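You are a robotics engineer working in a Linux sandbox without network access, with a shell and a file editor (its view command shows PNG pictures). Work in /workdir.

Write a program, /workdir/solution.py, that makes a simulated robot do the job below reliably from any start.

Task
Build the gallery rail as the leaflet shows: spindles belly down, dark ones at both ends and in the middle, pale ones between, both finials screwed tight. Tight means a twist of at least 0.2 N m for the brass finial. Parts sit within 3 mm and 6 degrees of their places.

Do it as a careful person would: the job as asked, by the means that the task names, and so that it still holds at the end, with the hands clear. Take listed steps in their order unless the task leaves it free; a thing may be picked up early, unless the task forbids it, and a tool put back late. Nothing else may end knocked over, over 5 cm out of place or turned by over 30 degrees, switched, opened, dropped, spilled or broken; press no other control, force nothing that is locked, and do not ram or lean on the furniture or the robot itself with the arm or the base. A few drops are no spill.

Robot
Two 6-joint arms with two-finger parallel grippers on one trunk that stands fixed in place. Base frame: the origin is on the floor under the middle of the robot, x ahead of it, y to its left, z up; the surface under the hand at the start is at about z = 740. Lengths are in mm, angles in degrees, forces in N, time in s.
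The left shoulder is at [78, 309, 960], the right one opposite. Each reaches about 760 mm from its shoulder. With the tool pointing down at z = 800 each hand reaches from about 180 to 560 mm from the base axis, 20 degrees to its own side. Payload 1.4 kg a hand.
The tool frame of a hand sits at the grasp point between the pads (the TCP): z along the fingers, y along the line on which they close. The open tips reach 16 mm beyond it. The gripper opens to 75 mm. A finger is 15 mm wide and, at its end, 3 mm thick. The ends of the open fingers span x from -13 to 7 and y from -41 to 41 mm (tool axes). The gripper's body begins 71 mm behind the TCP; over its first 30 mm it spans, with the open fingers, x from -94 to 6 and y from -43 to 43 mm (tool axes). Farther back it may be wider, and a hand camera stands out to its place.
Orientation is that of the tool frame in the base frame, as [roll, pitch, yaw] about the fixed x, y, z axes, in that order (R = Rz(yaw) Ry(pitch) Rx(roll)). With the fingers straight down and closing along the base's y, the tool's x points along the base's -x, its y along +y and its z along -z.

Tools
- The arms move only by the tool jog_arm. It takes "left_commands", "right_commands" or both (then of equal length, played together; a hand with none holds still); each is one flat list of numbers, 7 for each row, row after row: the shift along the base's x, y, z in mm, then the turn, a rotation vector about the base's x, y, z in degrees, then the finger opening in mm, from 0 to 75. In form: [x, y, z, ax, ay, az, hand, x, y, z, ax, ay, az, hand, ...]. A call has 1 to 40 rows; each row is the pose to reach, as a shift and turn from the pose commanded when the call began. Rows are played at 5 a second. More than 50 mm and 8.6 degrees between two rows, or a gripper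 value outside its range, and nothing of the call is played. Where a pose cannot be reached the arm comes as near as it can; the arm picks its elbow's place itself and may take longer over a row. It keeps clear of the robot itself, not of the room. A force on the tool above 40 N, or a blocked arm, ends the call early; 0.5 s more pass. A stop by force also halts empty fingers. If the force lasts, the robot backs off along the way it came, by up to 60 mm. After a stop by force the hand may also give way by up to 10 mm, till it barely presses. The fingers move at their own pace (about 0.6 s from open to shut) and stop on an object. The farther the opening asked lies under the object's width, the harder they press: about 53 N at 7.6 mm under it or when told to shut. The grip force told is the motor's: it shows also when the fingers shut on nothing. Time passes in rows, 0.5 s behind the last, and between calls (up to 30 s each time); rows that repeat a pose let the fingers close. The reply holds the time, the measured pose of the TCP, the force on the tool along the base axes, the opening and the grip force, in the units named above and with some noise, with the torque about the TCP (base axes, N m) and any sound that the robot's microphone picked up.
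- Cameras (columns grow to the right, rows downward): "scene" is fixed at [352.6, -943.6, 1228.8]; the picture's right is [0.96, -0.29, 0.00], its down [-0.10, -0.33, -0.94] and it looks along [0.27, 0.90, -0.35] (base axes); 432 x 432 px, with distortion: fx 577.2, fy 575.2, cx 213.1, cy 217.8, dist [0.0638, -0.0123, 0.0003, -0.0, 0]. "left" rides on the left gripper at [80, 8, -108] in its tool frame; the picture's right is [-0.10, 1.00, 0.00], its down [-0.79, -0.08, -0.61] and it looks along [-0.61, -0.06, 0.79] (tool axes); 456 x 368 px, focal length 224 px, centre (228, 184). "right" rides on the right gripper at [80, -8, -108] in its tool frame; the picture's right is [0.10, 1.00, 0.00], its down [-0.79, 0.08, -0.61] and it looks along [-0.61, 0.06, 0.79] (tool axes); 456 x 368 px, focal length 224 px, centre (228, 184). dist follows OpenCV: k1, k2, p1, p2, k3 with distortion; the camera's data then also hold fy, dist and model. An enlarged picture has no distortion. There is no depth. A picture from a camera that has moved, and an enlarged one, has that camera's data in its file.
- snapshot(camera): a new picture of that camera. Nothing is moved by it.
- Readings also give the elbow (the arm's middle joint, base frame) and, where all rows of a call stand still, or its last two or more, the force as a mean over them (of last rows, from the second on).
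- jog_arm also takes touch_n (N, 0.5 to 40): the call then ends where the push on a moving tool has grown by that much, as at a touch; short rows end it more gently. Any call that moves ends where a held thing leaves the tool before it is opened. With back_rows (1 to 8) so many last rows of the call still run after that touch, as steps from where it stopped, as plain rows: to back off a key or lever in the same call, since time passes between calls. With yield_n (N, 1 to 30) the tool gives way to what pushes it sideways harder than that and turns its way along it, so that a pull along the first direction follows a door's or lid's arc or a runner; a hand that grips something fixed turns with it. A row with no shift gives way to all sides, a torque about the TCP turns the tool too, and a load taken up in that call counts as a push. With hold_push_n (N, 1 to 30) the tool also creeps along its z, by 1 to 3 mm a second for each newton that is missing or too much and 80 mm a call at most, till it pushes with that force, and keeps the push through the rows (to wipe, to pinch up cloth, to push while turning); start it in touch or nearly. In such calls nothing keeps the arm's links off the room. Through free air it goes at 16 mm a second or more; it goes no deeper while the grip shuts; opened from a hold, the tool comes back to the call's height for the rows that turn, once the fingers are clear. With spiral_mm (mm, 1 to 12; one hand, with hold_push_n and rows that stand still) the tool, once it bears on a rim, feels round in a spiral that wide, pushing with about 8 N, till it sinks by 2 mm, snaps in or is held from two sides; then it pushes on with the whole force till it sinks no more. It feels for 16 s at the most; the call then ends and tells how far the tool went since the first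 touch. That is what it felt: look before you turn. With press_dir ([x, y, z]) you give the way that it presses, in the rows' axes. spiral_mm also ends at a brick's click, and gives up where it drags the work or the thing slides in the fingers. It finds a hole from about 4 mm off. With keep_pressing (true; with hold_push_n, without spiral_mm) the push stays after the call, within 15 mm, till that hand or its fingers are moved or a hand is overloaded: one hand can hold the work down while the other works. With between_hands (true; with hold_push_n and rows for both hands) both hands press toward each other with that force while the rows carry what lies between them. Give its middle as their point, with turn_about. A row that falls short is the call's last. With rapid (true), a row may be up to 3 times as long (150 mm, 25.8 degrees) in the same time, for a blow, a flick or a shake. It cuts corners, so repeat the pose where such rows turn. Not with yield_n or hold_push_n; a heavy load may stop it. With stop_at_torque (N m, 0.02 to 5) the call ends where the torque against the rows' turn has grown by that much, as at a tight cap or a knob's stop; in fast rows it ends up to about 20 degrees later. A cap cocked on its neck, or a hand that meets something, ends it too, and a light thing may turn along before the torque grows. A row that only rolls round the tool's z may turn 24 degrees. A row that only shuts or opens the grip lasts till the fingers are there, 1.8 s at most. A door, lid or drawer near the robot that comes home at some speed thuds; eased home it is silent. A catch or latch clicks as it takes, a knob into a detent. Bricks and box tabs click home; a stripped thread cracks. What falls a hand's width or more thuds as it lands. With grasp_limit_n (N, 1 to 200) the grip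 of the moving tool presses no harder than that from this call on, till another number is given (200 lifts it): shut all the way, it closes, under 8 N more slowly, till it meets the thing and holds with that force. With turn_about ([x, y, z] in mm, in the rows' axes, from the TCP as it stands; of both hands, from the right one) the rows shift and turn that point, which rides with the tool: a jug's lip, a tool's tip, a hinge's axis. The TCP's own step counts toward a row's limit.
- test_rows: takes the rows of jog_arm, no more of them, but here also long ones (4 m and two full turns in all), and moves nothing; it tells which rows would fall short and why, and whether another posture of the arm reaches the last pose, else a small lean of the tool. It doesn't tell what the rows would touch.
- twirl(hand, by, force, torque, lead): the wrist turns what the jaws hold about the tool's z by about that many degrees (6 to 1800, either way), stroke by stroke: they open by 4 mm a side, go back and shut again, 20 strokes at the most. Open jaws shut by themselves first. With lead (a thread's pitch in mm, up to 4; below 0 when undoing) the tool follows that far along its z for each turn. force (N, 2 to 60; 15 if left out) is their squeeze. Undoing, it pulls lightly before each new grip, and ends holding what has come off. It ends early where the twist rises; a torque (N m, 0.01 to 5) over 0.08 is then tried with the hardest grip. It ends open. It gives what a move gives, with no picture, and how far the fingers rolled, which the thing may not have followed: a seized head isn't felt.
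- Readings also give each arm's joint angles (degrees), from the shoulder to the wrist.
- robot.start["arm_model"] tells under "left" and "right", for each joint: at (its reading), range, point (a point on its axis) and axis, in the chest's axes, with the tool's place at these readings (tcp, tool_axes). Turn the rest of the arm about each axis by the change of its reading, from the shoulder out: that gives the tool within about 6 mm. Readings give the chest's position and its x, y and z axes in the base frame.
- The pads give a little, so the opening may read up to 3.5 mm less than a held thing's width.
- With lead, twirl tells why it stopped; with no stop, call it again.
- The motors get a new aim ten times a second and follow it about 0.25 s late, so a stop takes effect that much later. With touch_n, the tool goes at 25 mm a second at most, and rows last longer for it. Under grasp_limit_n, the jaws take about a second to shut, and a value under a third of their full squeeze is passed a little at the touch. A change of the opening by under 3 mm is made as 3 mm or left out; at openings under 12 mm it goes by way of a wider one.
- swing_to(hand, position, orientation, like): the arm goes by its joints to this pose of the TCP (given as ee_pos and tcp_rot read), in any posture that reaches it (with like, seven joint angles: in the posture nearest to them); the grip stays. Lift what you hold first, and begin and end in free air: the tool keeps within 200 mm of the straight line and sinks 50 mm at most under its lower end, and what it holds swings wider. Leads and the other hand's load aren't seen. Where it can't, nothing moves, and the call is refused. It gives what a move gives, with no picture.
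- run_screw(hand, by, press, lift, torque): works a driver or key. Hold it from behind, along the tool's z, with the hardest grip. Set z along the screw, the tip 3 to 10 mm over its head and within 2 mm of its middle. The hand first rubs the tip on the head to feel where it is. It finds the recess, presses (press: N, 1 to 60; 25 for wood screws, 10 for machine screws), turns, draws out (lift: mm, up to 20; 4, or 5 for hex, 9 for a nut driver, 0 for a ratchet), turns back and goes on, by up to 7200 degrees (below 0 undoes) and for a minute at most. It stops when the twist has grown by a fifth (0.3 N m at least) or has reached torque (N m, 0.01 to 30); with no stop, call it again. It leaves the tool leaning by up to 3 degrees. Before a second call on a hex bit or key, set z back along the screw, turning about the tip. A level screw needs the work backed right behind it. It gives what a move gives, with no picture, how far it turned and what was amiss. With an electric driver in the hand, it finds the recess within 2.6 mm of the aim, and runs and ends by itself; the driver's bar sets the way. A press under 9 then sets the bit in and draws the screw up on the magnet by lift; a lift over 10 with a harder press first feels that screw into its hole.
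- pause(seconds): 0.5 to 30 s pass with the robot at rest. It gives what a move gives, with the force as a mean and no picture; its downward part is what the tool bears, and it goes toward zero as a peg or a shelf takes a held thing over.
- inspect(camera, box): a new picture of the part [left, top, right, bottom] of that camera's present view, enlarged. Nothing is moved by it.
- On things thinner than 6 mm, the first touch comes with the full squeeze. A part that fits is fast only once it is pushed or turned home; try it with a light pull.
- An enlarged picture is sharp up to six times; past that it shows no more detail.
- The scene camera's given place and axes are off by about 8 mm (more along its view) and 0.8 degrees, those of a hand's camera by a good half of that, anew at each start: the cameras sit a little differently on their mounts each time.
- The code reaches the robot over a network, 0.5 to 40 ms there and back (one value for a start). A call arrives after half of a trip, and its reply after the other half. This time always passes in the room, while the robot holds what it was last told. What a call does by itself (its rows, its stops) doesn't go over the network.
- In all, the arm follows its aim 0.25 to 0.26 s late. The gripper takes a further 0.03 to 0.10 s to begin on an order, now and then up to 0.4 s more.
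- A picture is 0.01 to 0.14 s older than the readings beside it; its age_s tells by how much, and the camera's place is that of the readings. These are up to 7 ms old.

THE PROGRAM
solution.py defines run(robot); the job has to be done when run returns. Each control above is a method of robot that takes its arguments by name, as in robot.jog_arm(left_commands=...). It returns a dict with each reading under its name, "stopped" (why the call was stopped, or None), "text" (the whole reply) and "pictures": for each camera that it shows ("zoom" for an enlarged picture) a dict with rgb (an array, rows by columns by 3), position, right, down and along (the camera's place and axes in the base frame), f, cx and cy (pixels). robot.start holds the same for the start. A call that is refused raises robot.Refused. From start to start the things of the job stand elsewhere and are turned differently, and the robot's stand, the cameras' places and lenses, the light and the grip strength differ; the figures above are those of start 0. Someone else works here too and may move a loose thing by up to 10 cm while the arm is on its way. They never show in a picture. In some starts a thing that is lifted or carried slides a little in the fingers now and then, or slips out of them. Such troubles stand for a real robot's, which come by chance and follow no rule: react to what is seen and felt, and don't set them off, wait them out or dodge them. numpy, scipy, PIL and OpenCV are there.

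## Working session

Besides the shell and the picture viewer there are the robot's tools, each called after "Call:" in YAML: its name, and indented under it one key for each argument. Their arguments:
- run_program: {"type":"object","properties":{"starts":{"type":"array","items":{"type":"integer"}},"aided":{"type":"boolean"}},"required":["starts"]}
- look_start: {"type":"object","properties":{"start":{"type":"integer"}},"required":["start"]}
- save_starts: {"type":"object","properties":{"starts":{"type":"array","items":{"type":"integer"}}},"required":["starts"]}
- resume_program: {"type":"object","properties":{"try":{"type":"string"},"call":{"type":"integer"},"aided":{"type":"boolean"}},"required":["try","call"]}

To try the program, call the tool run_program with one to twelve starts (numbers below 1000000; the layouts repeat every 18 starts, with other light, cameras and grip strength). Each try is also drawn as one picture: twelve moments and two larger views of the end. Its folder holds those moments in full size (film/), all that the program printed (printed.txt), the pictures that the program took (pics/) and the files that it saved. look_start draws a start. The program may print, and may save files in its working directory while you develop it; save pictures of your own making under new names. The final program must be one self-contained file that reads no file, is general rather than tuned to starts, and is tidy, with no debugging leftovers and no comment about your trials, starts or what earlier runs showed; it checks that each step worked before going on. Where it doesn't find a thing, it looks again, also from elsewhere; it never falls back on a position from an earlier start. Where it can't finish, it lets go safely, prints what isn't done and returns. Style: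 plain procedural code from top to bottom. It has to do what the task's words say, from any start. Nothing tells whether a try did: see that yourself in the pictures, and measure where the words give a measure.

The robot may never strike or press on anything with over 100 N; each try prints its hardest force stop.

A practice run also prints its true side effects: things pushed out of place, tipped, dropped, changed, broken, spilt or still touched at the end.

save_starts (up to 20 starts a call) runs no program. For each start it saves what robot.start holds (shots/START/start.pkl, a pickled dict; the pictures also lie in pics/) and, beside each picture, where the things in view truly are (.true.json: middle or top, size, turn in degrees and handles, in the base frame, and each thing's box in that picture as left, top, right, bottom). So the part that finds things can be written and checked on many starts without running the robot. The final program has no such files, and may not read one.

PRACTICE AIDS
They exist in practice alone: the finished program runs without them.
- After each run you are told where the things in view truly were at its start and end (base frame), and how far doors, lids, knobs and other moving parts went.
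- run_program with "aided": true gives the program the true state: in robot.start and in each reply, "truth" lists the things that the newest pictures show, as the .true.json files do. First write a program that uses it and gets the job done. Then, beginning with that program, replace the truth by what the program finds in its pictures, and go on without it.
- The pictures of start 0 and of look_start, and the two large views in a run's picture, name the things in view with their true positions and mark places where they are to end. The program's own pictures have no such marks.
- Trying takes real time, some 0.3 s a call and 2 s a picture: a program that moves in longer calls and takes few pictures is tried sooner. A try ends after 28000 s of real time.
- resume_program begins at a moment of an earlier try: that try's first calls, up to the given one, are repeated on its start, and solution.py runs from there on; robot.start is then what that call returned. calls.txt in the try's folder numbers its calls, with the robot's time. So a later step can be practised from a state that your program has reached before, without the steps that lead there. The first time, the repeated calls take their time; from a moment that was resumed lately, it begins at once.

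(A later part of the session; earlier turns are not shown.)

```bash
cd /workdir; cat src/50_find.py
```

```text
# ---------------------------------------------------------------- finding the parts

def length_of(kind):
    return PROFILE[kind][-1][0]


def radius_of(kind):
    return max(radius for _, radius in PROFILE[kind])


def along_axis(pose, heights):
    return pose[0] + np.multiply.outer(heights, pose[1][:, 2])


def middle_of(thing):
    kind = thing["kind"]
    return along_axis(thing["pose"], length_of(kind) / 2 if kind in PROFILE else BOARD[kind][2])


def upright(pose):
    return pose[1][2, 2] > 0.9


def standing(point):
    return np.array(point, float), np.eye(3)


def lying(kind, middle, angle, slope=0):
    """The pose of a turned part that lies on the table with its middle at (x, y) and its top toward a heading."""
    rotation = yawed(angle) @ turn([0, 90 - slope, 0])
    lowest = (np.array(PROFILE[kind]) @ [rotation[2, 2], rotation[2, 0]]).min()
    return np.r_[middle[:2] - rotation[:2, 2] * length_of(kind) / 2, TABLE - lowest], rotation


def floor_at(known, place):
    """How high over the table a thing rests at a place: on a block, or not at all."""
    blocks = [pose for kind, pose in known if kind == "block"]
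    return BOARD["block"][2] * any(distance_to("block", pose, np.r_[place[:2], TABLE + 5]) < 0 for pose in blocks)


def finial_rests(middle, known):
    """All the ways in which a finial may rest at a place."""
    poses = [lying("finial", middle, angle, slope) for slope in FINIAL_SLOPES for angle in range(0, 360, 40)]
    return [shifted(pose, floor_at(known, middle) * UP) for pose in [standing([*middle[:2], TABLE])] + poses]


def new_thing(job, kind, colour, pose=None, on=None, seat=None):
    """A thing is 'seen' while its pose is known, moves with what it is 'on', and has a 'seat' once it is built in."""
    job["things"].append({"kind": kind, "colour": colour, "pose": pose, "seen": pose is not None, "on": on, "seat": seat,
                          "turns": 0.0, "tight": False, "retries": 0})
    return job["things"][-1]


def open_seats(job, kind):
    return [seat for seat in SEATS if seat[0] == kind and all(thing["seat"] != seat for thing in job["things"])]


def seat_pose(job, seat):
    return compose(job["bottom"]["pose"], standing([seat[2], 0, seat[3]]))


def at_end(job, kind, side):
    """The rod, post or finial that is built in at one end, if any."""
    return next((thing for thing in job["things"] if thing["seat"] and thing["seat"][0] == kind and side * thing["seat"][2] > 0), None)


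def set_pose(job, thing, pose):
    for other in job["things"]:
        if other["on"] is thing:
            other["pose"] = compose(pose, compose(inverse(thing["pose"]), other["pose"]))
    thing.update(pose=pose, seen=True)


def solids(job, *but):
    """(kind, pose) of all that is known to be on the table, save some things."""
    return [(thing["kind"], thing["pose"]) for thing in job["things"]
            if thing["seen"] and (thing["on"] or thing)["seen"] and not any(thing is other for other in but)]


def convex_pieces(kind, pose, grow=0.0):
    """Sets of points whose convex hulls make up a part, grown by some mm."""
    if kind in BOARD:
        length, width, height = BOARD[kind]
        pieces = np.array([list(itertools.product((-1, 1), (-1, 1), (0, 1)))]) * [length / 2 + grow, width / 2 + grow, height + grow]
    else:
        angles = np.linspace(0, 2 * np.pi, 16, endpoint=False)
        rings = np.array([np.c_[(r + grow) * np.cos(angles), (r + grow) * np.sin(angles), np.full(16, h)] for h, r in PROFILE[kind]])
        rings[[0, -1], :, 2] += [[-grow], [grow]]
        pieces = np.concatenate([rings[:-1], rings[1:]], axis=1)
    return pose[0] + pieces @ pose[1].T


def silhouette(view, parts, grow=0.0):
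    """1 where the picture shows one of the parts, given as (kind, pose)."""
    mask = np.zeros(view["rgb"].shape[:2], np.uint8)
    for kind, pose in parts:
        pixels, depth = project(view, convex_pieces(kind, pose, grow))
        if depth.max() > 20 and (pixels.max((0, 1)) > 0).all() and (pixels.min((0, 1)) < mask.shape[::-1]).all():
            for piece in np.clip(pixels * 8, -1e5, 1e5).round().astype(np.int32):
                cv2.fillConvexPoly(mask, cv2.convexHull(piece), 1, shift=3)
    return mask


def unclaimed(view, known):
    """1 where the picture shows neither the gripper nor one of the known things."""
    return free_mask(view) * (1 - silhouette(view, known, 2.5))


def colour_plans(views, colour, heights, known):
    """Plans of the table at some heights: in what share of the views each cell has the colour."""
    cells = np.vstack([np.dstack([*PLAN, np.full(PLAN[0].shape, TABLE + height)]) for height in heights]).astype(np.float32)
    hits, counts = 0, 0.3
    for view in views:
        mask = unclaimed(view, known)
        pixels, depth = project(view, cells)
        both = cv2.remap(np.dstack([colour_map(view, colour) * mask, mask]), pixels.astype(np.float32), None, cv2.INTER_LINEAR)
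        weight = (depth > 40) * np.minimum(1, (350 / depth) ** 2)
        hits, counts = hits + both[..., 0] * weight, counts + both[..., 1] * weight
    return np.split((hits / counts).astype(np.float32), len(heights))


def table_sides(views):
    """The y at which the table's grey ends, on the right and on the left."""
    reach, sides = np.arange(480, 800, 4.0), []
    for side in (-1, 1):
        warm, shown = colour_at(views, "wood", np.array([[(x, side * y, TABLE) for x in range(220, 800, 20)] for y in reach]))
        beyond = (warm * shown).sum(1) > 0.6 * shown.sum(1)
        sides.append(side * reach[np.r_[beyond[:-1], True].argmax()])
    return sides


def patch_score(plan, length, width, angle):
    """How well a rectangle of the colour, with little of it round about, fits at each cell of a plan."""
    reach = np.arange(-int(length / 2 / CELL) - 5, int(length / 2 / CELL) + 6) * CELL
    x, y = np.meshgrid(reach, reach, indexing="ij")
    along, across = np.abs(np.tensordot(yawed(-angle)[:2, :2], [x, y], 1))
    outside = np.maximum(along - length / 2, across - width / 2)
    inner, ring = outside < -1, (outside > 6) & (outside < 13)
    return cv2.filter2D(plan, -1, (inner / inner.sum() - 0.7 * ring / ring.sum()).astype(np.float32))


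def peaks(scores, angles, count, apart):
    """The best places (x, y) and angles in score plans, one for each angle; they lie apart by (along, across) at least."""
    best, found = np.max(scores, axis=0), []
    while len(found) < count and best.max() > 0.2:
        i, j = np.unravel_index(best.argmax(), best.shape)
        place, angle = PLAN[:, i, j], angles[np.argmax([score[i, j] for score in scores])]
        along, across = np.abs(np.tensordot(yawed(-angle)[:2, :2], PLAN - place[:, None, None], 1))
        best[(along < apart[0]) & (across < apart[1])] = 0
        found.append((place, angle))
    return found


def guess_boards(views, kind, colour, known, count, floor=0.0):
    """Poses, at some height over the table, at which the colours suggest a board of this kind."""
    (length, width, height), angles = BOARD[kind], np.arange(0, 180, 4.0)
    plan, = colour_plans(views, colour, [floor + height], known)
    scores = [patch_score(plan, length, width, angle) for angle in angles]
    return [shifted(board_pose([*place, angle]), floor * UP) for place, angle in peaks(scores, angles, count, (0.8 * length, width))]


def guess_poses(views, kind, colour, known, count):
    """Poses on the table at which the colours suggest a thing of this kind; each guess is a list of rivals."""
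    if kind in BOARD:
        return [[pose] for pose in guess_boards(views, kind, colour, known, count)]
    length, width, angles = length_of(kind), 1.7 * radius_of(kind), np.arange(0, 180, 10.0)
    plans = colour_plans(views, colour, [radius_of(kind), 0.45 * length, 0.8 * length], known)
    on_end = peaks([np.mean([patch_score(plan, width, width, 0) for plan in plans], axis=0)], [0], count, (22, 22))
    on_side = peaks([patch_score(plans[0], length, width, angle) for angle in angles], angles, count, (25, 20))
    guesses = [[standing([*place, TABLE])] for place, _ in on_end]
    if kind != "finial":
        return guesses + [[lying(kind, place, angle + more) for more in (0, 180)] for place, angle in on_side]
    # A finial that has slipped may have come to rest on a block.
    plan, = colour_plans(views, colour, [BOARD["block"][2] + radius_of(kind)], [part for part in known if part[0] != "block"])
    on_block = [peak for peak in peaks([patch_score(plan, width, width, 0)], [0], count, (22, 22)) if floor_at(known, peak[0])]
    return guesses + [finial_rests(place, known) for place, _ in on_side + on_block]


def best_views(views, kind, pose, known, count):
    """The few views that show most of a thing, the nearer the better."""
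    points = along_axis(pose, np.linspace(0, length_of(kind), 5)) if kind in PROFILE else core_points(kind, pose)
    merits = []
    for view in views:
        pixels, depth = project(view, points)
        seen = (sample(free_mask(view), pixels) > 0.9) & (depth > 40)
        for other, other_pose in in_the_way([view], points, known) if seen.any() else ():
            seen &= ~hidden_by(other, other_pose, points, view["camera"][0])
        merits.append((seen * view["f"] / depth).mean() * seen.mean())
    return [views[i] for i in np.argsort(merits)[::-1][:count] if merits[i] > 0]


def in_the_way(views, points, known, margin=20):
    """Those of the known things, save the thin rods, that may hide some of the points."""
    paths = np.vstack([(points[:, None] + np.arange(6, 200, 4)[:, None] * unit(view["camera"][0] - points)[:, None]).reshape(-1, 3)
                       for view in views])
    return [(kind, pose) for kind, pose in known if kind != "rod" and distance_to(kind, pose, paths).min() < margin]


def hidden_share(view, points, known):
    """The share of some points that the known things hide from a view."""
    return np.any([hidden_by(kind, pose, points, view["camera"][0]) for kind, pose in known], axis=0).mean()


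def distance_to(kind, pose, points):
    """Roughly how far points lie outside a part."""
    local = (points - pose[0]) @ pose[1]
    if kind in BOARD:
        half = np.array(BOARD[kind]) / 2
        beyond = np.abs(local - half * UP) - half
    else:
        heights, radii = np.array(PROFILE[kind], float).T
        radius = np.interp(local[..., 2], heights + 1e-6 * np.arange(len(heights)), radii)
        half = heights[-1] / 2
        beyond = np.stack([np.hypot(local[..., 0], local[..., 1]) - radius, np.abs(local[..., 2] - half) - half], -1)
    return np.linalg.norm(np.maximum(beyond, 0), axis=-1) + np.minimum(beyond.max(-1), 0)


def core_points(kind, pose):
    """Points inside a turned part's outline, or on a board's top, for telling its colour."""
    if kind in PROFILE:
        return along_axis(pose, np.linspace(0.2, 0.85, 9) * length_of(kind))
    length, width, _ = BOARD[kind]
    along, across = np.meshgrid(np.linspace(-0.47, 0.47, 15) * length, [-0.35 * width, 0.35 * width])
    return on_board(kind, pose, along.ravel(), across.ravel())


def colour_match(view, kind, colour, pose, known):
    """How well (0 to 1) the colour fills a thing's silhouette and ends at it."""
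    inside, around = silhouette(view, [(kind, pose)]), silhouette(view, [(kind, pose)], 5)
    doubtful = [(other, other_pose) for other, other_pose in known if colour != "brass" or other == "finial"]
    front = silhouette(view, in_the_way([view], core_points(kind, pose), known, 4), 1.5)
    weight = free_mask(view) * (1 - front) * np.maximum(inside, around * (1 - silhouette(view, doubtful, 2)))
    found = colour_map(view, colour)
    return (weight * inside * found).sum() / ((weight * np.maximum(inside, found)).sum() + 1e-6)


def fit_resting(views, kind, colour, pose, known, search, turning=0):
    """Fits a thing that may have slid and turned on what it rests on. Gives its pose and how well (0 to 1) it fits."""
    fits = []
    freedoms = [slide(way, 2 + search, search) for way in np.eye(3)[:2]]
    if kind in BOARD or not upright(pose):
        freedoms.append(swivel(UP, core_points(kind, pose).mean(0), 2 + turning, turning))
    for view in best_views(views, kind, pose, known, 3):
        others = in_the_way([view], core_points(kind, pose), known)
        fitted, share, found = fit_outline([view], kind, pose, freedoms, others)
        fits.append((fitted, np.sqrt(share) * min(1, found / 30) * colour_match(view, kind, colour, fitted, known)))
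        if fits[0][1] < 0.15:
            break
    if not fits:
        return pose, 0
    return max(fits[:2], key=lambda fit: fit[1])[0], np.mean([fit for _, fit in fits])


def find_things(views, kind, colour, known, count, former):
    """The poses of up to count things of a kind on the table, apart from the known ones, best first.

    Their former poses are tried too.
    """
    def tried(pose, search, turning):
        return fit_resting(views, kind, colour, pose, known, search, turning)

    # A board that has slid lengthwise still fits its former pose fairly well.
    fits = [(pose, fit * (0.8 if kind in BOARD else 1.1)) for pose, fit in (tried(pose, 4, 2) for pose in former)]
    for rivals in guess_poses(views, kind, colour, known, count + 2):
        turning = 5 if kind in BOARD else 24 if len(rivals) > 2 else 10
        ranked = sorted((tried(pose, 6, turning) for pose in rivals), key=lambda fit: -fit[1])
        # In a single view a finial's rests look alike, so a heading has to suit all views.
        fits += [tried(pose, 4, 0) for pose, _ in ranked[:4]] if kind == "finial" else ranked[:1]
    found = []
    for pose, fit in sorted(fits, key=lambda fit: -fit[1]):
        core = core_points(kind, pose)
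        if fit > GOOD_FIT and all(distance_to(*other, core).min() > 2 for other in known + [(kind, p) for p in found]):
            found.append(pose)
    return found[:count]


def wood_share(views, parts):
    """The share of the parts' silhouettes, over all views, that shows wood."""
    masks = [silhouette(view, parts, -1.5) * free_mask(view) for view in views]
    return sum((mask * colour_map(view, "wood")).sum() for mask, view in zip(masks, views)) / (np.sum(masks) + 1)


def find_gallery(job, views):
    """Finds the bottom rail anew with all that is built onto it, going by the top rail once that is on."""
    bottom = job["bottom"]
    rail = job["top"] if job["top"]["seat"] else bottom
    parts = [thing for thing in job["things"] if thing is bottom or thing["seat"]]
    kind, former, fits = rail["kind"], rail["pose"], []

    def moved(things, pose):
        return [(thing["kind"], compose(pose, compose(inverse(former), thing["pose"]))) for thing in things]

    for guess in [former] + guess_boards(views, kind, "red", [], 3, former[0][2] - TABLE):
        pose, fit = fit_resting(views, kind, "red", guess, moved([thing for thing in parts if thing is not rail], guess), 6, 5)
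        # One rail's outline may fit on the other's face, but then the rest stands where there is no wood.
        fits.append((fit * wood_share(views, moved(parts, pose)) ** 4 * (0.9 if guess is former else 1), pose))
    fit, pose = max(fits, key=lambda option: option[0])
    bottom["seen"] = False
    if fit > GOOD_FIT:
        set_pose(job, bottom, moved([bottom], pose)[0][1])


def slot_pose(kind, pose, along):
    """The pose of a spindle that stands in a board."""
    return standing(on_board(kind, pose, along) - TENON * UP)


def find_in_blocks(job, views, missing):
    """Looks into the blocks' slots for missing spindles of one colour."""
    blocks = [thing for thing in job["things"] if thing["kind"] == "block" and thing["seen"]]
    slots = [(block, slot_pose("block", block["pose"], along)) for block in blocks for along in BLOCK_SLOTS]
    freedoms = [slide(way, 2, 3) for way in np.eye(3)[:2]]
    for block, pose in slots:
        beside = [("block", block["pose"])] + [("spindle", other) for _, other in slots if other is not pose]
        shown = best_views(views, "spindle", pose, beside, 4) if missing else []
        colours = [colour_at([view], missing[0]["colour"], along_axis(pose, np.arange(35, 80, 5)))[0].mean() for view in shown]
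        if shown and np.median(colours) > 0.5:
            others = in_the_way(shown, core_points("spindle", pose), beside)
            if np.median([fit_outline([view], "spindle", pose, freedoms, others)[1] for view in shown]) > GOOD_FIT:
                missing.pop().update(pose=pose, seen=True, on=block)


def find_in_seats(job, views, missing):
    """Looks whether missing parts of one kind and colour already stand where they belong."""
    for seat in open_seats(job, missing[0]["kind"]) if missing and job["bottom"]["seen"] else ():
        pose = seat_pose(job, seat)
        if missing and seat[1] == missing[0]["colour"] and fit_resting(views, *seat[:2], pose, solids(job), 2)[1] > GOOD_FIT:
            missing.pop().update(pose=pose, seen=True, on=job["bottom"], seat=seat)


def lose_missing(job, views):
    """Looks at the posts and spindles that were built in, and notes those that are gone. Gives them."""
    gone = [thing for thing in job["things"] if thing["kind"] in ("post", "spindle") and thing["seat"]
            and fit_resting(views, thing["kind"], thing["colour"], thing["pose"], solids(job, thing), 3)[1] < GOOD_FIT * 2 / 3]
    for thing in gone:
        thing.update(seen=False, on=None, seat=None)
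    return gone


def survey(job, views):
    """Finds the gallery and all loose things anew in the views."""
    for thing in job["things"]:
        if thing["on"] and not thing["seat"]:
            thing.update(seen=False, on=None)
    find_gallery(job, views)
    # Under a finial nothing can leave its seat.
    if job["bottom"]["seen"] and len(open_seats(job, "finial")) == 2:
        lose_missing(job, views)
    for kind, colour, _ in KIT[1:]:
        group = [thing for thing in job["things"] if (thing["kind"], thing["colour"]) == (kind, colour)
                 and not thing["seat"] and thing is not job["carried"]]
        former = [thing["pose"] for thing in group if thing["seen"]]
        for thing in group:
            thing["seen"] = False
        if kind == "spindle":
            find_in_blocks(job, views, list(group))
        if kind in PROFILE:
            find_in_seats(job, views, [thing for thing in group if not thing["seen"]])
        missing = [thing for thing in group if not thing["seen"]]
        if missing:
            for thing, pose in zip(missing, find_things(views, kind, colour, solids(job), len(missing), former)):
                set_pose(job, thing, pose)
```

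```bash
cd /workdir; cat src/60_plan.py src/90_main.py
```

```text
# ---------------------------------------------------------------- choosing a grip

def cloud(parts):
    """Balls (x, y, z, radius) that stand for the parts, given as (kind, pose)."""
    balls = [np.zeros((0, 4))]
    for kind, pose in parts:
        if kind in BOARD:
            length, width, _ = BOARD[kind]
            along, across = np.meshgrid(np.linspace(-0.5, 0.5, int(length / 6)) * length, np.linspace(-0.5, 0.5, 5) * width)
            radii = (np.abs(across.ravel()) < 0.4 * width) * width / 8
            balls.append(np.c_[on_board(kind, pose, along.ravel(), across.ravel()) - np.outer(radii, UP), radii])
        else:
            heights = np.arange(0.4 * radius_of(kind), length_of(kind) - 2, 3)
            balls.append(np.c_[along_axis(pose, heights), np.interp(heights, *np.transpose(PROFILE[kind]))])
    return np.vstack(balls)


def hand_corners(tool):
    boxes = [list(itertools.product(*box.T)) for box in HAND_BOXES]
    return tool[0] + np.vstack(boxes) @ tool[1].T


def finger_points(tool, opening):
    return tool[0] + np.vstack([finger_corners(opening, side) for side in (-1, 1)]) @ tool[1].T


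def clearance(tool, opening, balls):
    """How far the hand keeps from the balls, and its body from the table and the trunk."""
    local = (balls[:, :3] - tool[0]) @ tool[1]
    x, y, z = local.T
    heights, thick, reach = np.array(FINGER[::-1]).T
    half = np.interp(z, heights, thick) / 2
    beyond = [np.c_[np.maximum(x - 7, -np.interp(z, heights, reach) - x), np.abs(np.abs(y) - opening / 2 - half) - half,
                    np.maximum(z - 16, heights[0] - z)]]
    beyond += [np.maximum(low - local, local - high) for low, high in HAND_BOXES]
    nearest = (np.linalg.norm(np.maximum(beyond, 0), axis=2) - balls[:, 3]).min(initial=50)
    corners = hand_corners(tool)
    sideways = np.c_[corners[:, 0], np.abs(corners[:, 1]), corners[:, 2]]
    return min(nearest, corners[:, 2].min() - TABLE, ((sideways - TRUNK) * [1, 0.4, 1]).max(1).min())


def side_room(job, tool):
    """How far the hand and its wrist keep from a wall or a sill that may stand just beyond the table's sides."""
    spread = np.r_[hand_corners(tool)[:, 1], placed(tool, WRIST)[1] + [-50, 50]]
    return 20 + min(spread.min() - job["sides"][0], job["sides"][1] - spread.max())


def is_barred(job, tool):
    """Whether a hand has met something on its way to such a pose."""
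    return any(np.linalg.norm((tool[0] - p)[:2]) < 50 and np.linalg.norm(turn_vector(tool[1] @ rotation.T)) < 20
               for p, rotation in job["barred"])


def above(tool, load=None, level=CLEAR):
    """The pose raised till the hand and its load, given as (kind, pose in the tool), are over a level."""
    points = [hand_corners(tool), finger_points(tool, 40)]
    if load:
        points.append(convex_pieces(load[0], compose(tool, load[1])).reshape(-1, 3))
    return shifted(tool, max(0, level - np.vstack(points)[:, 2].min()) * UP)


def pitch_of(tool):
    return np.degrees(np.arctan2(-tool[1][2, 0], -tool[1][2, 2]))


def approach(tool, load=None):
    """Where the way down to a grip begins; a hand that leans far forward comes in at a slant."""
    top = above(tool, load)
    back = 3.5 * max(0, pitch_of(tool) - 45) * min(1, (top[0][2] - tool[0][2]) / 100)
    return shifted(top, -back * np.cross(tool[1][:, 1], UP))


def pose_cost(job, hand, tool, top, opening, balls):
    """How awkward a tool pose is, with the way down to it from top; infinite if it can't be had."""
    arm = job["arm"][hand]
    if np.linalg.norm((tool[0] - 130 * tool[1][:, 2] - arm["points"][0])[:2]) > 660:
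        return np.inf
    if tool[1][2, 2] > -0.2 or hand_corners(tool)[:, 2].min() < TABLE + 1.5 or is_barred(job, tool):
        return np.inf
    slanted = np.linalg.norm((top[0] - tool[0])[:2]) > 3
    free = min(clearance(shifted(tool, t * (top[0] - tool[0])), opening, balls) for t in np.arange(0, 0.9 if slanted else 0.1, 0.2))
    free = min(free, side_room(job, tool), side_room(job, top))
    if free < 1.5:
        return np.inf
    q, room = joints_for(arm, tool)
    if room > 2:
        room = min(room, joints_for(arm, top, q)[1])
    if room <= 2:
        return np.inf
    # A nearly straight elbow makes the arm wander.
    tight = max(0, 12 - free) ** 2 + max(0, 12 - room) ** 2 + max(0, 72 - q[2]) ** 2 / 6
    return tight / 8 + abs(pitch_of(tool) - 15) / 10 + abs(q[5]) / 45 + abs(q[4] - 90) / 30


def opening_for(kind):
    return 2 * GRIP_RADIUS[kind] + 14


def lowest(kind, pose):
    return convex_pieces(kind, pose)[..., 2].min()


def gripping(point, rotation, floor):
    """The tool's pose at a point, raised till the fingers clear a floor."""
    return shifted((point, rotation), max(0, floor + 3 - finger_points((point, rotation), 0)[:, 2].min()) * UP)


def grips(kind, pose):
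    """The tool poses that grip a turned part squarely, each with the part's pose in the tool."""
    axis, floor = pose[1][:, 2], lowest(kind, pose)
    if upright(pose):
        rotations = [tool_rotation(yaw, pitch) for yaw in range(-120, 121, 15) for pitch in (0, 15, 25, 35, 43, 50, 57, 63, 67)]
    else:
        rotations = [tool_rotation(heading(way * axis), pitch) for way in (1, -1) for pitch in range(-45, 56, 5)]
    for rotation in rotations:
        tool, across = gripping(along_axis(pose, GRIP_AT[kind]), rotation, floor), unit(np.cross(rotation[:, 1], axis))
        yield tool, compose(inverse(tool), (pose[0], np.c_[across, np.cross(axis, across), axis]))


def spins(point):
    """The poses of a turned part that stands at a point."""
    return [(np.array(point, float), yawed(yaw)) for yaw in range(-180, 180, 15)]


def blindness(kind, tool):
    """How badly a hand sees its work: leaning back it sees little of its load, and far forward not a spindle's socket."""
    return max(0, -pitch_of(tool)) / 2 + (kind == "spindle") * max(0, pitch_of(tool) - 48) / 1.5


def best_goal(job, hand, load, goals, balls, start):
    """The least awkward of some poses for a hand's load, and how awkward it is."""
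    ends = [compose(goal, inverse(load[1])) for goal in goals]
    costs = [pose_cost(job, hand, end, above(end, load), opening_for(load[0]), balls) + np.linalg.norm(end[0] - start) / 300
             + blindness(load[0], end) for end in ends]
    return goals[int(np.argmin(costs))], min(costs)


def best_grip(job, thing, goals, pose=None):
    """The least awkward way to take a part, from its own pose or another, to one of some poses, or None."""
    kind = thing["kind"]
    balls, plans = cloud(solids(job, thing)), []
    for hand in HANDS:
        ends = {}
        for tool, held in grips(kind, pose or thing["pose"]):
            key = tuple(np.round(np.r_[held[0], 20 * held[1][:, 2]]))
            if key in ends and ends[key][1] == np.inf:
                continue
            cost = pose_cost(job, hand, tool, approach(tool, (kind, held)), opening_for(kind), balls)
            if cost < np.inf and key not in ends:
                ends[key] = best_goal(job, hand, (kind, held), goals, balls, tool[0])
            if cost < np.inf and ends[key][1] < np.inf:
                plans.append({"cost": cost + ends[key][1], "at goal": ends[key][1], "goal": ends[key][0],
                              "hand": hand, "tool": tool, "held": held, "opening": opening_for(kind)})
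    return min(plans, key=lambda plan: plan["cost"], default=None)


def free_spots(job, thing, reserved=()):
    """The best open places for setting a part down: one for each hand, and one that both reach."""
    balls, spots = cloud(solids(job, thing) + list(reserved)), []
    across = [y for y in range(-520, 521, 20) if job["sides"][0] + 130 < y < job["sides"][1] - 130]
    places = np.array(list(itertools.product(range(250, 440, 15), across, [TABLE])))
    free = np.linalg.norm(places[:, None, :2] - balls[:, :2], axis=2).min(1)
    for hands in (["left"], ["right"], HANDS):
        reach = np.max([np.linalg.norm((places - job["arm"][hand]["points"][0])[:, :2], axis=1) for hand in hands], axis=0)
        spots.append(places[np.argmin(np.maximum(0, 110 - free) + 0.4 * np.abs(reach - 310))])
    return spots


def step_aside(job, thing, goals=None, reserved=()):
    """A plan that stands a part on an open place, or else lays it there, so that it can go on to one of the goals; or None."""
    kind, spots = thing["kind"], free_spots(job, thing, reserved)
    on_end = [spins(spot) for spot in spots if kind != "spindle"]
    on_side = [[compose(lying(kind, spot, angle), (ZERO, yawed(roll))) for roll in (0, 180)]
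               for spot in spots for angle in range(0, 360, 30)]
    for rests in (on_end, on_side):
        plans = []
        for plan in filter(None, (best_grip(job, thing, poses) for poses in rests)):
            onward = (best_grip(job, thing, goals[::2], plan["goal"]) if goals
                      else {"cost": abs(plan["goal"][0][1] - thing["pose"][0][1]) / 100})
            if onward:
                plans.append((plan["cost"] + 2 * onward["cost"], plan))
        if plans:
            return min(plans, key=lambda option: option[0])[1]
    return None


def makeshift_grip(job, thing, reserved):
    """A plan that fetches a part to an open place with the jaws askew to it, or with their very tips; or None."""
    kind, pose = thing["kind"], thing["pose"]
    balls, floor, options = cloud(solids(job, thing)), lowest(kind, pose), []
    for hand, yaw, pitch, short in itertools.product(HANDS, range(-180, 180, 10), (*range(-30, 45, 10), 45, 48, 51, 54), (0, 5, 10)):
        slant = abs(wrap(yaw - heading(pose[1][:, 2]), 180)) * (not upright(pose))
        if slant <= 45 or kind == "finial":
            rotation, opening = tool_rotation(yaw, pitch), opening_for(kind) + min(16, slant / 2)
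            tool = gripping(along_axis(pose, min(GRIP_AT[kind], 0.6 * length_of(kind))) - short * rotation[:, 2], rotation, floor)
            cost = pose_cost(job, hand, tool, approach(tool), opening, balls) + min(slant, 95 - slant) / 3 + short
            options.append({"cost": cost, "hand": hand, "tool": tool, "held": compose(inverse(tool), pose), "opening": opening})
    plan = min(options, key=lambda option: option["cost"])
    rests = [(spot + (pose[0][2] - floor) * UP, yawed(angle) @ pose[1])
             for spot in free_spots(job, thing, reserved) for angle in range(0, 360, 15)]
    # A part whose top points away from the robot is the easiest to stand up.
    for choice in ([rest for rest in rests if upright(rest) or rest[1][0, 2] > 0.3], rests):
        plan["goal"], more = best_goal(job, plan["hand"], (kind, plan["held"]), choice, balls, plan["tool"][0])
        if plan["cost"] + more < np.inf:
            return plan
    return None


def rail_path(job):
    """Poses for drawing the bottom rail near, between the blocks. It shoves the top rail before it and then backs off."""
    pose, paths = job["bottom"]["pose"], []
    blocks = cloud([(kind, place) for kind, place in solids(job) if kind == "block"])[:, :3]
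    start = np.r_[pose[0][:2], heading(pose[1][:, 0])]
    nearest = WORK_X - RAILS_APART + (BOARD["bottom"][1] + BOARD["top"][1]) / 2
    for y in range(-150, 151, 10):
        path = [board_pose(place) for place in (*np.linspace(start, [nearest, y, 90], 7)[1:], [WORK_X, y, 90])]
        free = min(distance_to("bottom", step, blocks).min(initial=100) for step in path)
        paths.append((10 * max(0, 35 - free) + abs(y), path))
    return min(paths, key=lambda option: option[0])[1]


def handle_grip(job, hand, handle, path):
    """The best tool pose for gripping a rod or its post, and for following the bottom rail along a path."""
    kind, rail = handle["kind"], job["bottom"]["pose"]
    fixed = cloud(solids(job, job["top"], job["bottom"], *(thing for thing in job["things"] if thing["on"] is job["bottom"])))
    options = []
    for tool, _ in grips(kind, handle["pose"]):
        cost = pose_cost(job, hand, tool, approach(tool), opening_for(kind), cloud(solids(job, handle)))
        for pose in (compose(step, compose(inverse(rail), tool)) for step in path if cost < np.inf):
            cost += pose_cost(job, hand, pose, pose, opening_for(kind), fixed) / 3
        options.append((cost, tool))
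    cost, tool = min(options, key=lambda option: option[0])
    if cost == np.inf:
        raise Trouble("the bottom rail can't be drawn near")
    return tool


def watch_pose(job, hand, point, working):
    """A pose from which a hand's camera sees a point from the side, while the other tool is at a working pose."""
    arm, other = job["arm"][hand], job["arm"][OTHER[hand]]
    joints = forward(other, joints_for(other, working)[0])[1]
    busy = np.vstack([hand_corners(working), working[0], np.linspace(joints[2], joints[4], 6)])
    facing = unit((point - compose(working, other["mount"])[0]) * [1, 1, 0])
    sights, options = point + np.outer([1, 12, 30, 50], UP), []
    for way, distance, slope in itertools.product((25, 40, 55, 70, 85, 100), (280, 340, 420), (0.55, 0.8)):
        rotation = tool_rotation(-SIDE[hand] * way, 65 - np.degrees(np.arctan(slope)))
        forth = yawed(-SIDE[hand] * way)[:, 0]
        eye = point + distance * (slope * UP - forth)
        tool = eye - rotation @ arm["mount"][0], rotation
        apart = np.linalg.norm(np.vstack([hand_corners(tool), tool[0]])[:, None] - busy, axis=2).min()
        if apart > 110 and side_room(job, tool) > 0 and above(tool)[0][2] < tool[0][2] + 1 and joints_for(arm, tool)[1] > 5:
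            hidden = sum(hidden_by(kind, pose, sights, eye).sum() for kind, pose in solids(job) if kind != "rod")
            options.append((hidden + 4 * (forth @ facing) ** 2 + abs(way - 60) / 40 + distance / 300 + slope + 100 / apart, tool))
    if not options:
        raise Trouble(f"the {hand} hand has no place to watch from")
    return min(options, key=lambda option: option[0])[1]


# ---------------------------------------------------------------- the job

def begin(robot):
    job = {"robot": robot, "reading": dict(robot.start), "opening": dict.fromkeys(HANDS, 75), "lag": dict.fromkeys(HANDS, 0.0),
           "arm": {hand: read_arm(robot.start, hand) for hand in HANDS}, "load": {}, "carried": None, "things": [],
           "idle": {hand: [0.06] for hand in HANDS}, "barred": []}
    job["command"] = {hand: read_pose(job, hand) for hand in HANDS}
    return job


def take_stock(job):
    """Calibrates the arms and finds all things."""
    park(job, HANDS)
    rails, views = calibrate(job)
    job["sides"] = table_sides(views)
    for kind, colour, count in KIT:
        for _ in range(count):
            thing = new_thing(job, kind, colour, rails.get(kind))
            if kind in RAILS:
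                job[kind] = thing
    for side in (1, -1):
        seat = "rod", None, side * ROD_AT, BOARD["bottom"][2], 0
        new_thing(job, "rod", None, seat_pose(job, seat), job["bottom"], seat)
    survey(job, views)


def build(job):
    """Does the leaflet's steps that are still open."""
    for kind in RAILS:
        if not job[kind]["seen"]:
            raise Trouble(f"the {kind} rail is missing")
    step = next((kind for kind in ("post", "spindle", "top", "finial") if open_seats(job, kind)), None)
    distance = on_board("bottom", job["bottom"]["pose"], [-ROD_AT, ROD_AT])[:, 0].max()
    too_far = distance > WORK_X + 25 and step in ("post", "spindle", "top")
    if job["carried"] and (too_far or job["carried"]["kind"] != step):
        put_away(job)
    if job["top"]["seat"] and step in ("post", "spindle"):
        take_off_top(job)
    if too_far:
        draw_near(job)
    for kind in ("post", "spindle"):
        while open_seats(job, kind):
            fit_part(job, kind)
    if open_seats(job, "top"):
        check_gallery(job)
        fit_top(job)
        check_gallery(job)
    while open_seats(job, "finial") or loose_finials(job):
        if loose_finials(job) and not job["carried"]:
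            screw_down(job, loose_finials(job)[0])
        else:
            fit_part(job, "finial")


def loose_finials(job):
    return [thing for thing in job["things"] if thing["kind"] == "finial" and thing["seat"] and not thing["tight"]]


def free_hands(job):
    """Opens the hands that carry nothing, lays the top rail back, and lifts both hands clear."""
    relax(job, HANDS)
    if job["carried"] and job["carried"]["kind"] == "top":
        lay_top(job)
    for hand, (kind, held) in list(job["load"].items()):
        # A finial that has caught its thread would take the gallery along.
        ways = [placed(here(job, hand), held[0]) - seat_pose(job, seat)[0] for seat in open_seats(job, "finial")]
        if kind == "finial" and any(way[2] < 2.5 and np.linalg.norm(way) < 20 for way in ways):
            job.update(load={}, carried=None)
    set_fingers(job, {hand: 0 if hand in job["load"] else min(75, gap(job, hand) + 14) for hand in HANDS})
    travel(job, {hand: approach(here(job, hand), job["load"].get(hand)) for hand in HANDS}, 10)
    rise(job, HANDS)


def left_undone(job):
    steps = [f"{len(open_seats(job, kind))} {name} not set" for kind, name in
             (("post", "post(s)"), ("spindle", "spindle(s)"), ("top", "top rail"), ("finial", "finial(s)")) if open_seats(job, kind)]
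    return steps + ["a finial not tight" for _ in loose_finials(job)]


def run(robot):
    job = begin(robot)
    for attempt in range(16):
        try:
            if attempt:
                free_hands(job)
            if job["things"]:
                look_round(job, ELSEWHERE[(attempt - 1) % 3])
            else:
                take_stock(job)
            build(job)
            break
        except (Trouble, robot.Refused) as trouble:
            print(f"Looking again: {trouble}.")
    try:
        free_hands(job)
        if job["carried"]:
            put_away(job)
        park(job, HANDS)
    except (Trouble, robot.Refused) as trouble:
        print(f"The hands aren't clear: {trouble}.")
    undone = left_undone(job)
    print("Not done: " + ", ".join(undone) + "." if undone else "The gallery rail is built, and both finials are tight.")
```

```bash
cd /workdir; cat src/70_skills.py
```

```text
# ---------------------------------------------------------------- taking and setting down

def sag(job, hand):
    """How far the tool is above its command; this grows when it bears on something."""
    return read_pose(job, hand)[0][2] - job["command"][hand][0][2]


def misses_of(job, aims):
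    """How far the tools are from their aims, each given as (a point in the tool, the place where it belongs)."""
    misses = {hand: placed(here(job, hand), point) - place for hand, (point, place) in aims.items()}
    if len(aims) == len(job["load"]) == 2:
        # Hands that hold one rail can't work off different misses along it.
        along = unit(aims["left"][1] - aims["right"][1])
        excess = along * ((misses["left"] - misses["right"]) @ along) / 2
        misses = {hand: misses[hand] - SIDE[hand] * excess for hand in HANDS}
    return misses


def steer(job, misses, rises):
    """One step that works off some of the tools' sideways misses."""
    play(job, {hand: [shifted(job["command"][hand], np.r_[np.clip(-0.7 * miss[:2], -2.5, 2.5), rises[hand]])]
               for hand, miss in misses.items()})
    check_loads(job)


def wiggle(job, hands, radius):
    circles = [radius * yawed(angle)[:, 0] for angle in range(0, 720, 60)] + [ZERO]
    play(job, {hand: [shifted(job["command"][hand], shift) for shift in circles] for hand in hands})


def creep(job, aims, end, tolerance, slack=0):
    """Lowers the tools step by step, steering them over their aims, till they are end mm above them.

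    The joints stick and lag, so each step goes by the readings. What comes to rest more than slack mm early
    has caught on an edge, and is wiggled. Tells whether the tools got there.
    """
    radii = [1.5, 2, 2.5, 3, 4]
    for _ in range(60):
        misses = misses_of(job, aims)
        if any(np.linalg.norm(miss[:2]) > 30 for miss in misses.values()):
            raise Trouble("a hand didn't get where it was sent")
        aligned = all(np.linalg.norm(miss[:2]) < tolerance or miss[2] < -2 for miss in misses.values())
        resting = {hand: sag(job, hand) > 9 for hand in aims}
        short = [hand for hand, miss in misses.items() if miss[2] > end + slack * resting[hand]]
        if aligned and not short:
            return True
        if any(resting[hand] for hand in short):
            if not radii:
                return False
            wiggle(job, aims, radii.pop(0))
            misses = misses_of(job, aims)
        heights = {hand: miss[2] - max(end, 0) for hand, miss in misses.items()}
        sinking = [hand for hand in short if (aligned or heights[hand] > 4) and sag(job, hand) < 11]
        steer(job, misses, {hand: -np.clip(0.6 * height - 1.2, 1.2, 7) * (hand in sinking) for hand, height in heights.items()})
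    return False


def ease_up(job, hands, height):
    """Raises the tools straight up, step by step."""
    aims = {hand: (ZERO, here(job, hand)[0]) for hand in hands}
    for _ in range(int(height / 2) + 6):
        misses = misses_of(job, aims)
        if all(miss[2] > height for miss in misses.values()):
            return
        steer(job, misses, dict.fromkeys(hands, 4))


def nudge(job, shifts, step=3):
    """Shifts the hands' commands, whatever the tools then do."""
    return play(job, line(job, job["command"], {hand: shifted(job["command"][hand], shift) for hand, shift in shifts.items()}, step))


def ends_of(kind, pose):
    return along_axis(pose, np.array([0, length_of(kind)]))


def look_again(job, hand, thing, search):
    """Fits a loose part anew from close by. Tells whether it rests in the way that it seemed to."""
    kind = thing["kind"]
    view = look_at(job, hand, ends_of(kind, thing["pose"]), radius_of(kind) + search + 6)

    def tried(pose):
        return fit_resting([view], kind, thing["colour"], pose, solids(job, thing), search, 2 * search + 2)

    fits = [tried(thing["pose"])]
    if kind == "finial" and search > 3 and fits[0][1] < 0.7:
        fits += [tried(pose) for pose in finial_rests(middle_of(thing), solids(job))]
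    pose, fit = max(fits, key=lambda option: option[1] + 0.1 * (option is fits[0]))
    if fit < GOOD_FIT:
        # A part that the gallery hides from here has to be taken on the earlier looks.
        if job["top"]["seat"] and hidden_share(view, core_points(kind, thing["pose"]), solids(job, thing)) > 0.6:
            return True
        thing.update(seen=False, seat=None)
        raise Trouble(f"a {kind} isn't where it was")
    if thing["on"] and not thing["seat"]:
        set_pose(job, thing["on"], shifted(thing["on"]["pose"], pose[0] - thing["pose"][0]))
    thing["pose"] = pose
    return pose is fits[0][0]


def make_way(job, hand, point):
    """Parks the other hand if it is near where a hand has to go."""
    if SIDE[hand] * (point[1] - here(job, OTHER[hand])[0][1]) < 300:
        park(job, [OTHER[hand]])


def first_sight(job, hand, thing, tool):
    """The highest pose on the way down to a grip from which the hand's camera sees the whole part."""
    arm, top = job["arm"][hand], approach(tool)
    for share in np.linspace(1, 0.3, 8):
        pose = shifted(tool, share * (top[0] - tool[0]))
        if project(dict(arm, camera=compose(pose, true_mount(arm))), ends_of(thing["kind"], thing["pose"]))[0][:, 1].min() > 25:
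            break
    return pose


def take(job, thing, plan):
    """Grips a part as planned, and lifts it clear. Gives False if the part rests otherwise than the plan has it."""
    kind, hand, tool = thing["kind"], plan["hand"], plan["tool"]
    on_part = compose(inverse(thing["pose"]), tool)
    job["opening"][hand] = plan["opening"]
    make_way(job, hand, tool[0])
    fly(job, {hand: approach(tool)})
    travel(job, {hand: first_sight(job, hand, thing, tool)}, 15)
    if not look_again(job, hand, thing, 9):
        return False
    travel(job, {hand: shifted(compose(thing["pose"], on_part), 10 * UP)}, 15)
    look_again(job, hand, thing, 3)
    tool = compose(thing["pose"], on_part)
    if not creep(job, {hand: (ZERO, tool[0])}, 2, 1.2, 3):
        raise Trouble(f"the {hand} hand doesn't get down to a {kind}")
    set_fingers(job, {hand: 0})
    if not 2 * GRIP_RADIUS[kind] - 7 < gap(job, hand) < plan["opening"] - 11:
        set_fingers(job, {hand: plan["opening"]})
        raise Trouble(f"the {hand} hand missed a {kind}")
    # The jaws have centred the part between them.
    offset = compose(inverse(here(job, hand)), tool)
    job["load"][hand] = kind, compose((offset[0] * [1, 0, 1], offset[1]), plan["held"])
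    job["carried"] = thing
    thing.update(seen=False, on=None)
    ease_up(job, [hand], TENON if kind == "spindle" else 3)
    travel(job, {hand: approach(tool, job["load"][hand])}, 15)
    return True


def relax(job, hands):
    """Takes the strain out of the arms, so that they don't jump when the fingers open."""
    play(job, {hand: [read_pose(job, hand)] for hand in hands})


def let_go(job, openings):
    """Opens the fingers and takes them up clear."""
    job.update(load={}, carried=None)
    relax(job, openings)
    set_fingers(job, openings)
    travel(job, {hand: approach(here(job, hand)) for hand in openings}, 12)
    rise(job, openings)


def fit_load(job, hand, views):
    """Fits the held part, which may have slid along its length or swung between the pads."""
    kind, held = job["load"][hand]
    tool = views[0]["tool"]
    for search, swing in ((4, 0), (14, 0), (14, 30), (14, -30), (14, 55), (14, -55)):
        pose, closing = compose(tool, compose((ZERO, turn([0, swing, 0])), held)), tool[1][:, 1]
        axis, across = pose[1][:, 2], np.cross(pose[1][:, 2], closing)
        freedoms = [slide(axis, search, search), slide(closing, 2, 1), slide(across, 3, 3),
                    swivel(closing, tool[0], search, 1.5 * search - 4), swivel(across, tool[0], 1)]
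        fitted, share, _ = fit_outline(views, kind, pose, freedoms)
        if share > 0.5:
            job["load"][hand] = kind, compose(inverse(tool), fitted)
            if swing:
                raise Trouble(f"a {kind} has swung round in the {hand} hand")
            return
    raise Trouble(f"the {kind} in the {hand} hand can't be made out")


def set_down(job, hand, goal):
    """Sets the carried part on the table."""
    kind, held = job["load"][hand]
    make_way(job, hand, goal[0])
    fly(job, {hand: above(compose(goal, inverse(held)), (kind, held))})
    travel(job, {hand: compose(shifted(goal, 15 * UP), inverse(held))}, 15)
    if not creep(job, {hand: (held[0], goal[0])}, 1.5, 5, 15):
        raise Trouble(f"a {kind} doesn't get down to the table")
    nudge(job, {hand: -4 * UP})
    job["carried"].update(pose=(np.r_[placed(here(job, hand), held[0])[:2], goal[0][2]], goal[1]), seen=True)
    let_go(job, {hand: gap(job, hand) + 16})


def set_aside(job, thing, plan, reserved=()):
    """Moves a part to an open place as planned; with no plan, it grips it as best it can."""
    plan = plan or makeshift_grip(job, thing, reserved)
    if not plan:
        thing["seen"] = False
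        raise Trouble(f"a {thing['kind']} can't be gripped where it is")
    if take(job, thing, plan):
        set_down(job, plan["hand"], plan["goal"])


def put_away(job):
    """Puts the carried part on an open place: on its end if it can stand, else as flat as the grip allows."""
    (hand, load), = job["load"].items()
    kind, balls, spots = load[0], cloud(solids(job)), free_spots(job, job["carried"])
    for tilt in (0, 90, 70, 50, 30, 10)[kind == "spindle":]:
        lift = radius_of(kind) * np.sin(np.radians(tilt)) * UP
        goals = [(spot + lift, yawed(angle) @ turn([0, way * tilt, 0]))
                 for spot in spots for angle in range(0, 360, 20) for way in (1, -1)]
        goal, cost = best_goal(job, hand, load, goals, balls, here(job, hand)[0])
        if cost < np.inf:
            return set_down(job, hand, goal)
    raise Trouble(f"there is no place to put a {kind} down")


def bring(job, thing, goals):
    """Gets a part in hand with a grip that suits one of the goals, setting it down in between as needed. Gives hand and goal."""
    if thing is job["carried"]:
        (hand, load), = job["load"].items()
        goal, cost = best_goal(job, hand, load, goals, cloud(solids(job)), here(job, hand)[0])
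        thing["retries"] += 1
        # A grip that keeps failing is given up.
        if cost < np.inf and thing["retries"] % 3:
            return hand, goal
        put_away(job)
    for regrips in range(6):
        plan = best_grip(job, thing, goals)
        aside = None if plan and (regrips or plan["at goal"] < 9) else step_aside(job, thing, goals)
        if aside or not plan:
            set_aside(job, thing, aside)
        elif take(job, thing, plan):
            return plan["hand"], plan["goal"]
    raise Trouble(f"no grip on a {thing['kind']} suits its seat")


# ---------------------------------------------------------------- drawing the rails near

def look_round(job, change):
    """Looks over the table with both hands and finds all loose things anew."""
    views = []
    for hand in HANDS:
        make_way(job, hand, ZERO)
        job["opening"][hand] = 0
        for spot in ROUND:
            fly(job, {hand: lookout(hand, np.add(spot, change))})
            views += look_wide(job, hand)
            for view in views[-2:] if hand in job["load"] else ():
                kind, held = job["load"][hand]
                view["free"] = free_mask(view) * (1 - silhouette(view, [(kind, compose(view["tool"], held))], 4))
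    survey(job, views)


def look_at_rail(job, hand, rail, search):
    """Fits a rail anew from close by. Its holes repeat, so the end of one that lies bare has to be where the wood ends."""
    kind = rail["kind"]
    near = on_board(kind, rail["pose"], SIDE[hand] * 180)
    view = look_at(job, hand, on_board(kind, rail["pose"], SIDE[hand] * np.array([100, 245])), 40)
    freedoms = [slide(way, search, search) for way in np.eye(3)[:2]] + [swivel(UP, near, 0.5)]
    pose, share, found = fit_outline([view], kind, rail["pose"], freedoms, in_the_way([view], near[None], solids(job, rail), 90))
    (within, beyond), shown = colour_at([view], "red", on_board(kind, pose, SIDE[hand] * np.array([[228], [262]]), [-8, 0, 8]))
    off_end = (shown[0].all() and within.mean() < 0.3) or (kind == "top" and beyond.mean() > 0.7)
    if share < GOOD_FIT or found < 30 or (off_end and not rail["seat"]):
        raise Trouble(f"the {kind} rail isn't where it was")
    return pose


def locate_rail(job, rail, search):
    """Fits a rail anew, each hand looking at its own end. Gives its pose as each hand sees it."""
    poses = {hand: look_at_rail(job, hand, rail, search) for hand in HANDS}
    left, right = (on_board(rail["kind"], poses[hand], SIDE[hand] * 180) for hand in HANDS)
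    set_pose(job, rail, (np.r_[(left + right)[:2] / 2, rail["pose"][0][2]], yawed(heading(left - right))))
    return poses


def draw_near(job):
    """Clears the way and draws both rails toward the robot, holding the bottom one by its rods."""
    bottom, top = job["bottom"], job["top"]
    path = rail_path(job)
    shoved = board_pose([WORK_X - RAILS_APART, top["pose"][0][1], 90])
    swept = [("bottom", pose) for pose in [bottom["pose"]] + path]
    swept += [("top", (place, pose[1])) for pose in (top["pose"], shoved) for place in np.linspace(top["pose"][0], shoved[0], 6)]
    for thing in job["things"]:
        loose = thing["kind"] in PROFILE and thing["seen"] and not thing["on"]
        for _ in range(2 * loose):
            if min(distance_to(*place, ends_of(thing["kind"], thing["pose"])).min() for place in swept) < 30:
                set_aside(job, thing, step_aside(job, thing, reserved=swept), swept)
    handles = {hand: at_end(job, "post", SIDE[hand]) or at_end(job, "rod", SIDE[hand]) for hand in HANDS}
    tools = {hand: handle_grip(job, hand, handles[hand], path) for hand in HANDS}
    openings = {hand: opening_for(handles[hand]["kind"]) + 6 for hand in HANDS}
    job["opening"].update(openings)
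    fly(job, {hand: approach(tools[hand]) for hand in HANDS})
    on_rail = {hand: compose(inverse(bottom["pose"]), tools[hand]) for hand in HANDS}
    tools = {hand: compose(pose, on_rail[hand]) for hand, pose in locate_rail(job, bottom, 7).items()}
    travel(job, {hand: shifted(tools[hand], 10 * UP) for hand in HANDS}, 15)
    creep(job, {hand: (ZERO, tools[hand][0]) for hand in HANDS}, 3, 1.5)
    set_fingers(job, dict.fromkeys(HANDS, 0))
    if any(gap(job, hand) < 2 for hand in HANDS):
        raise Trouble("the bottom rail's rods were missed")
    on_rail = {hand: compose(inverse(bottom["pose"]), here(job, hand)) for hand in HANDS}
    for pose in path:
        travel(job, {hand: compose(pose, on_rail[hand]) for hand in HANDS}, 10)
    set_pose(job, bottom, path[-1])
    set_pose(job, top, shoved if top["pose"][0][0] > shoved[0][0] else top["pose"])
    let_go(job, openings)
    locate_rail(job, bottom, 10)


# ---------------------------------------------------------------- setting parts in

def across_view(view, point, search):
    """The two freedoms of shifting that a view can tell at a point."""
    ray = unit(point - view["camera"][0])
    sideways = unit(np.cross(ray, UP))
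    return [slide(sideways, 4, search), slide(np.cross(sideways, ray), 0.5, search)]


def shift_gallery(job, point, shift):
    """Notes that one point of the gallery has shifted, taking it that the far end has kept still."""
    middle, axes = job["bottom"]["pose"]
    along, across = (point - middle) @ axes[:, 0], shift @ axes[:, 1]
    swing = across * along / (along ** 2 + ROD_AT ** 2)
    set_pose(job, job["bottom"], (middle + shift - swing * along * axes[:, 1], yawed(np.degrees(swing)) @ axes))


def sight(job, hand, seat):
    """Looks with both hands at the held part and at the rail or rod that takes it. Gives the point where it enters."""
    kind, held = job["load"][hand]
    host = {"post": at_end(job, "rod", seat[2]), "spindle": job["bottom"], "finial": job["top"]}[kind]
    part, pose = (kind, compose(here(job, hand), held)), host["pose"]
    mouth = expected = seat_pose(job, seat)[0] + seat[4] * UP
    points = np.vstack([ends_of(*part), mouth - 10 * UP])
    views = [look_at(job, hand, points, 30), look_at(job, OTHER[hand], points, 20)]
    for view in views:
        others = in_the_way([view], mouth[None], solids(job, host), 130) + [part]
        turning, fits = [swivel(UP, mouth, 0.2)] * (host["kind"] in BOARD), []
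        for search in (2, 7, 16):
            if len(fits) < 2 or max(share for _, share, _ in fits) < 0.7:
                fits.append(fit_outline([view], host["kind"], pose, across_view(view, mouth, search) + turning, others))
        fitted, share, found = max(fits, key=lambda fit: fit[2])
        if share < 0.35 or found < 15:
            raise Trouble(f"the place for a {kind} can't be made out")
        shift = compose(fitted, compose(inverse(pose), standing(mouth)))[0] - mouth
        if view is views[0]:
            pose, mouth = fitted, mouth + shift
        else:
            view.update(camera=shifted(view["camera"], -shift), tool=shifted(view["tool"], -shift),
                        beside=[(views[0]["tool"], views[0]["gap"])])
            del view["free"]
    fit_load(job, hand, views)
    if np.linalg.norm((mouth - expected)[:2]) > 2.5:
        shift_gallery(job, expected, (mouth - expected) * [1, 1, 0])
    if kind == "finial":
        # The rod has some play in the top rail's hole.
        rod = standing(mouth - length_of("rod") * UP)
        others = [("top", pose), ("post", rod), (kind, compose(views[0]["tool"], job["load"][hand][1]))]
        rod, share, found = fit_outline(views, "rod", rod, [slide(way, 1, 1.5) for way in np.eye(3)[:2]], others)
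        if share > 0.4 and found > 10:
            return along_axis(rod, length_of("rod"))
    return mouth


def straighten(job, hand):
    """Turns the held part upright about its foot, if it leans."""
    tool = here(job, hand)
    foot, axes = compose(tool, job["load"][hand][1])
    if np.linalg.norm(axes[:2, 2]) > np.radians(1.5):
        rotation, (p, commanded) = shortest_turn(axes[:, 2], UP), job["command"][hand]
        end = p + (rotation - np.eye(3)) @ (tool[0] - foot), rotation @ commanded
        play(job, line(job, job["command"], {hand: end}, 3))


def set_in(job, hand, goal, seat):
    """Brings the held part over its socket or rod, steers it in and presses it home, looking before each step."""
    kind, depth = seat[0], seat[4]
    hover = compose(shifted(goal, (depth + 20) * UP), inverse(job["load"][hand][1]))
    fly(job, {hand: above(hover, job["load"][hand]), OTHER[hand]: watch_pose(job, OTHER[hand], goal[0] + depth * UP, hover)})
    travel(job, {hand: hover}, 15)
    for step in itertools.count():
        mouth = sight(job, hand, seat)
        foot = job["load"][hand][1][0]
        height = placed(here(job, hand), foot)[2] - mouth[2]
        # The wrist gives about as much as a finial sinks, so only a look tells that it is on its thread.
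        if kind == "finial" and height < -depth / 2:
            break
        if step > (13 if height > 1.8 else 16):
            raise Trouble(f"a {kind} doesn't go in")
        if height > 1.8:
            straighten(job, hand)
        if height > 10:
            creep(job, {hand: (foot, mouth)}, 5, 1)
        elif height > 1.8:
            aim = mouth + 0.8 * (step > 3) * yawed(70 * step)[:, 0]
            home = (creep(job, {hand: (foot, aim)}, -min(5, depth / 2), 0.6)
                    and creep(job, {hand: (foot, mouth - depth * UP)}, 1.5, 5, min(4, depth / 3)))
            if kind != "finial":
                if home:
                    break
                ease_up(job, [hand], mouth[2] + 4 - placed(here(job, hand), foot)[2])
        else:
            ease_up(job, [hand], 4 - height)
    nudge(job, {hand: -(5 + max(0, placed(here(job, hand), foot)[2] - goal[0][2] - 2)) * UP})
    wiggle(job, [hand], 1.5)


def next_part(job, kind):
    """The loose part to build in next, and its seat: from the left, and spindles from the ends inward."""
    seats = open_seats(job, kind)
    parts = [thing for thing in job["things"]
             if thing["kind"] == kind and not thing["seat"] and (thing["seen"] or thing is job["carried"])]
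    if not parts:
        raise Trouble(f"a {kind} is missing")
    middle = job["bottom"]["pose"][0][1]
    thing = min(parts, key=lambda part: (part is not job["carried"], part["pose"][0][1] < middle,
                                         part["pose"][0][0] if kind == "spindle" else -part["pose"][0][1]))
    side = -1 if thing["pose"][0][1] < middle and (kind == "spindle" or len(parts) == 1) else 1
    return thing, max((seat for seat in seats if seat[1] == thing["colour"]), key=lambda seat: side * seat[2])


def fit_part(job, kind):
    """Builds in one post, spindle or finial, and looks whether it stands in its seat."""
    thing, seat = next_part(job, kind)
    hand, goal = bring(job, thing, spins(seat_pose(job, seat)[0]))
    set_in(job, hand, goal, seat)
    goal = seat_pose(job, seat)
    thing.update(pose=goal, seen=True, turns=0.0)
    let_go(job, {hand: opening_for(kind)})
    views = [look_at(job, looking, ends_of(kind, goal), 25) for looking in HANDS]
    thing["seen"] = max(fit_resting([view], kind, thing["colour"], goal, solids(job, thing), 3)[1] for view in views) > GOOD_FIT
    if not thing["seen"]:
        raise Trouble(f"a {kind} doesn't stand in its seat")
    thing.update(on=job["bottom"], seat=seat)
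```

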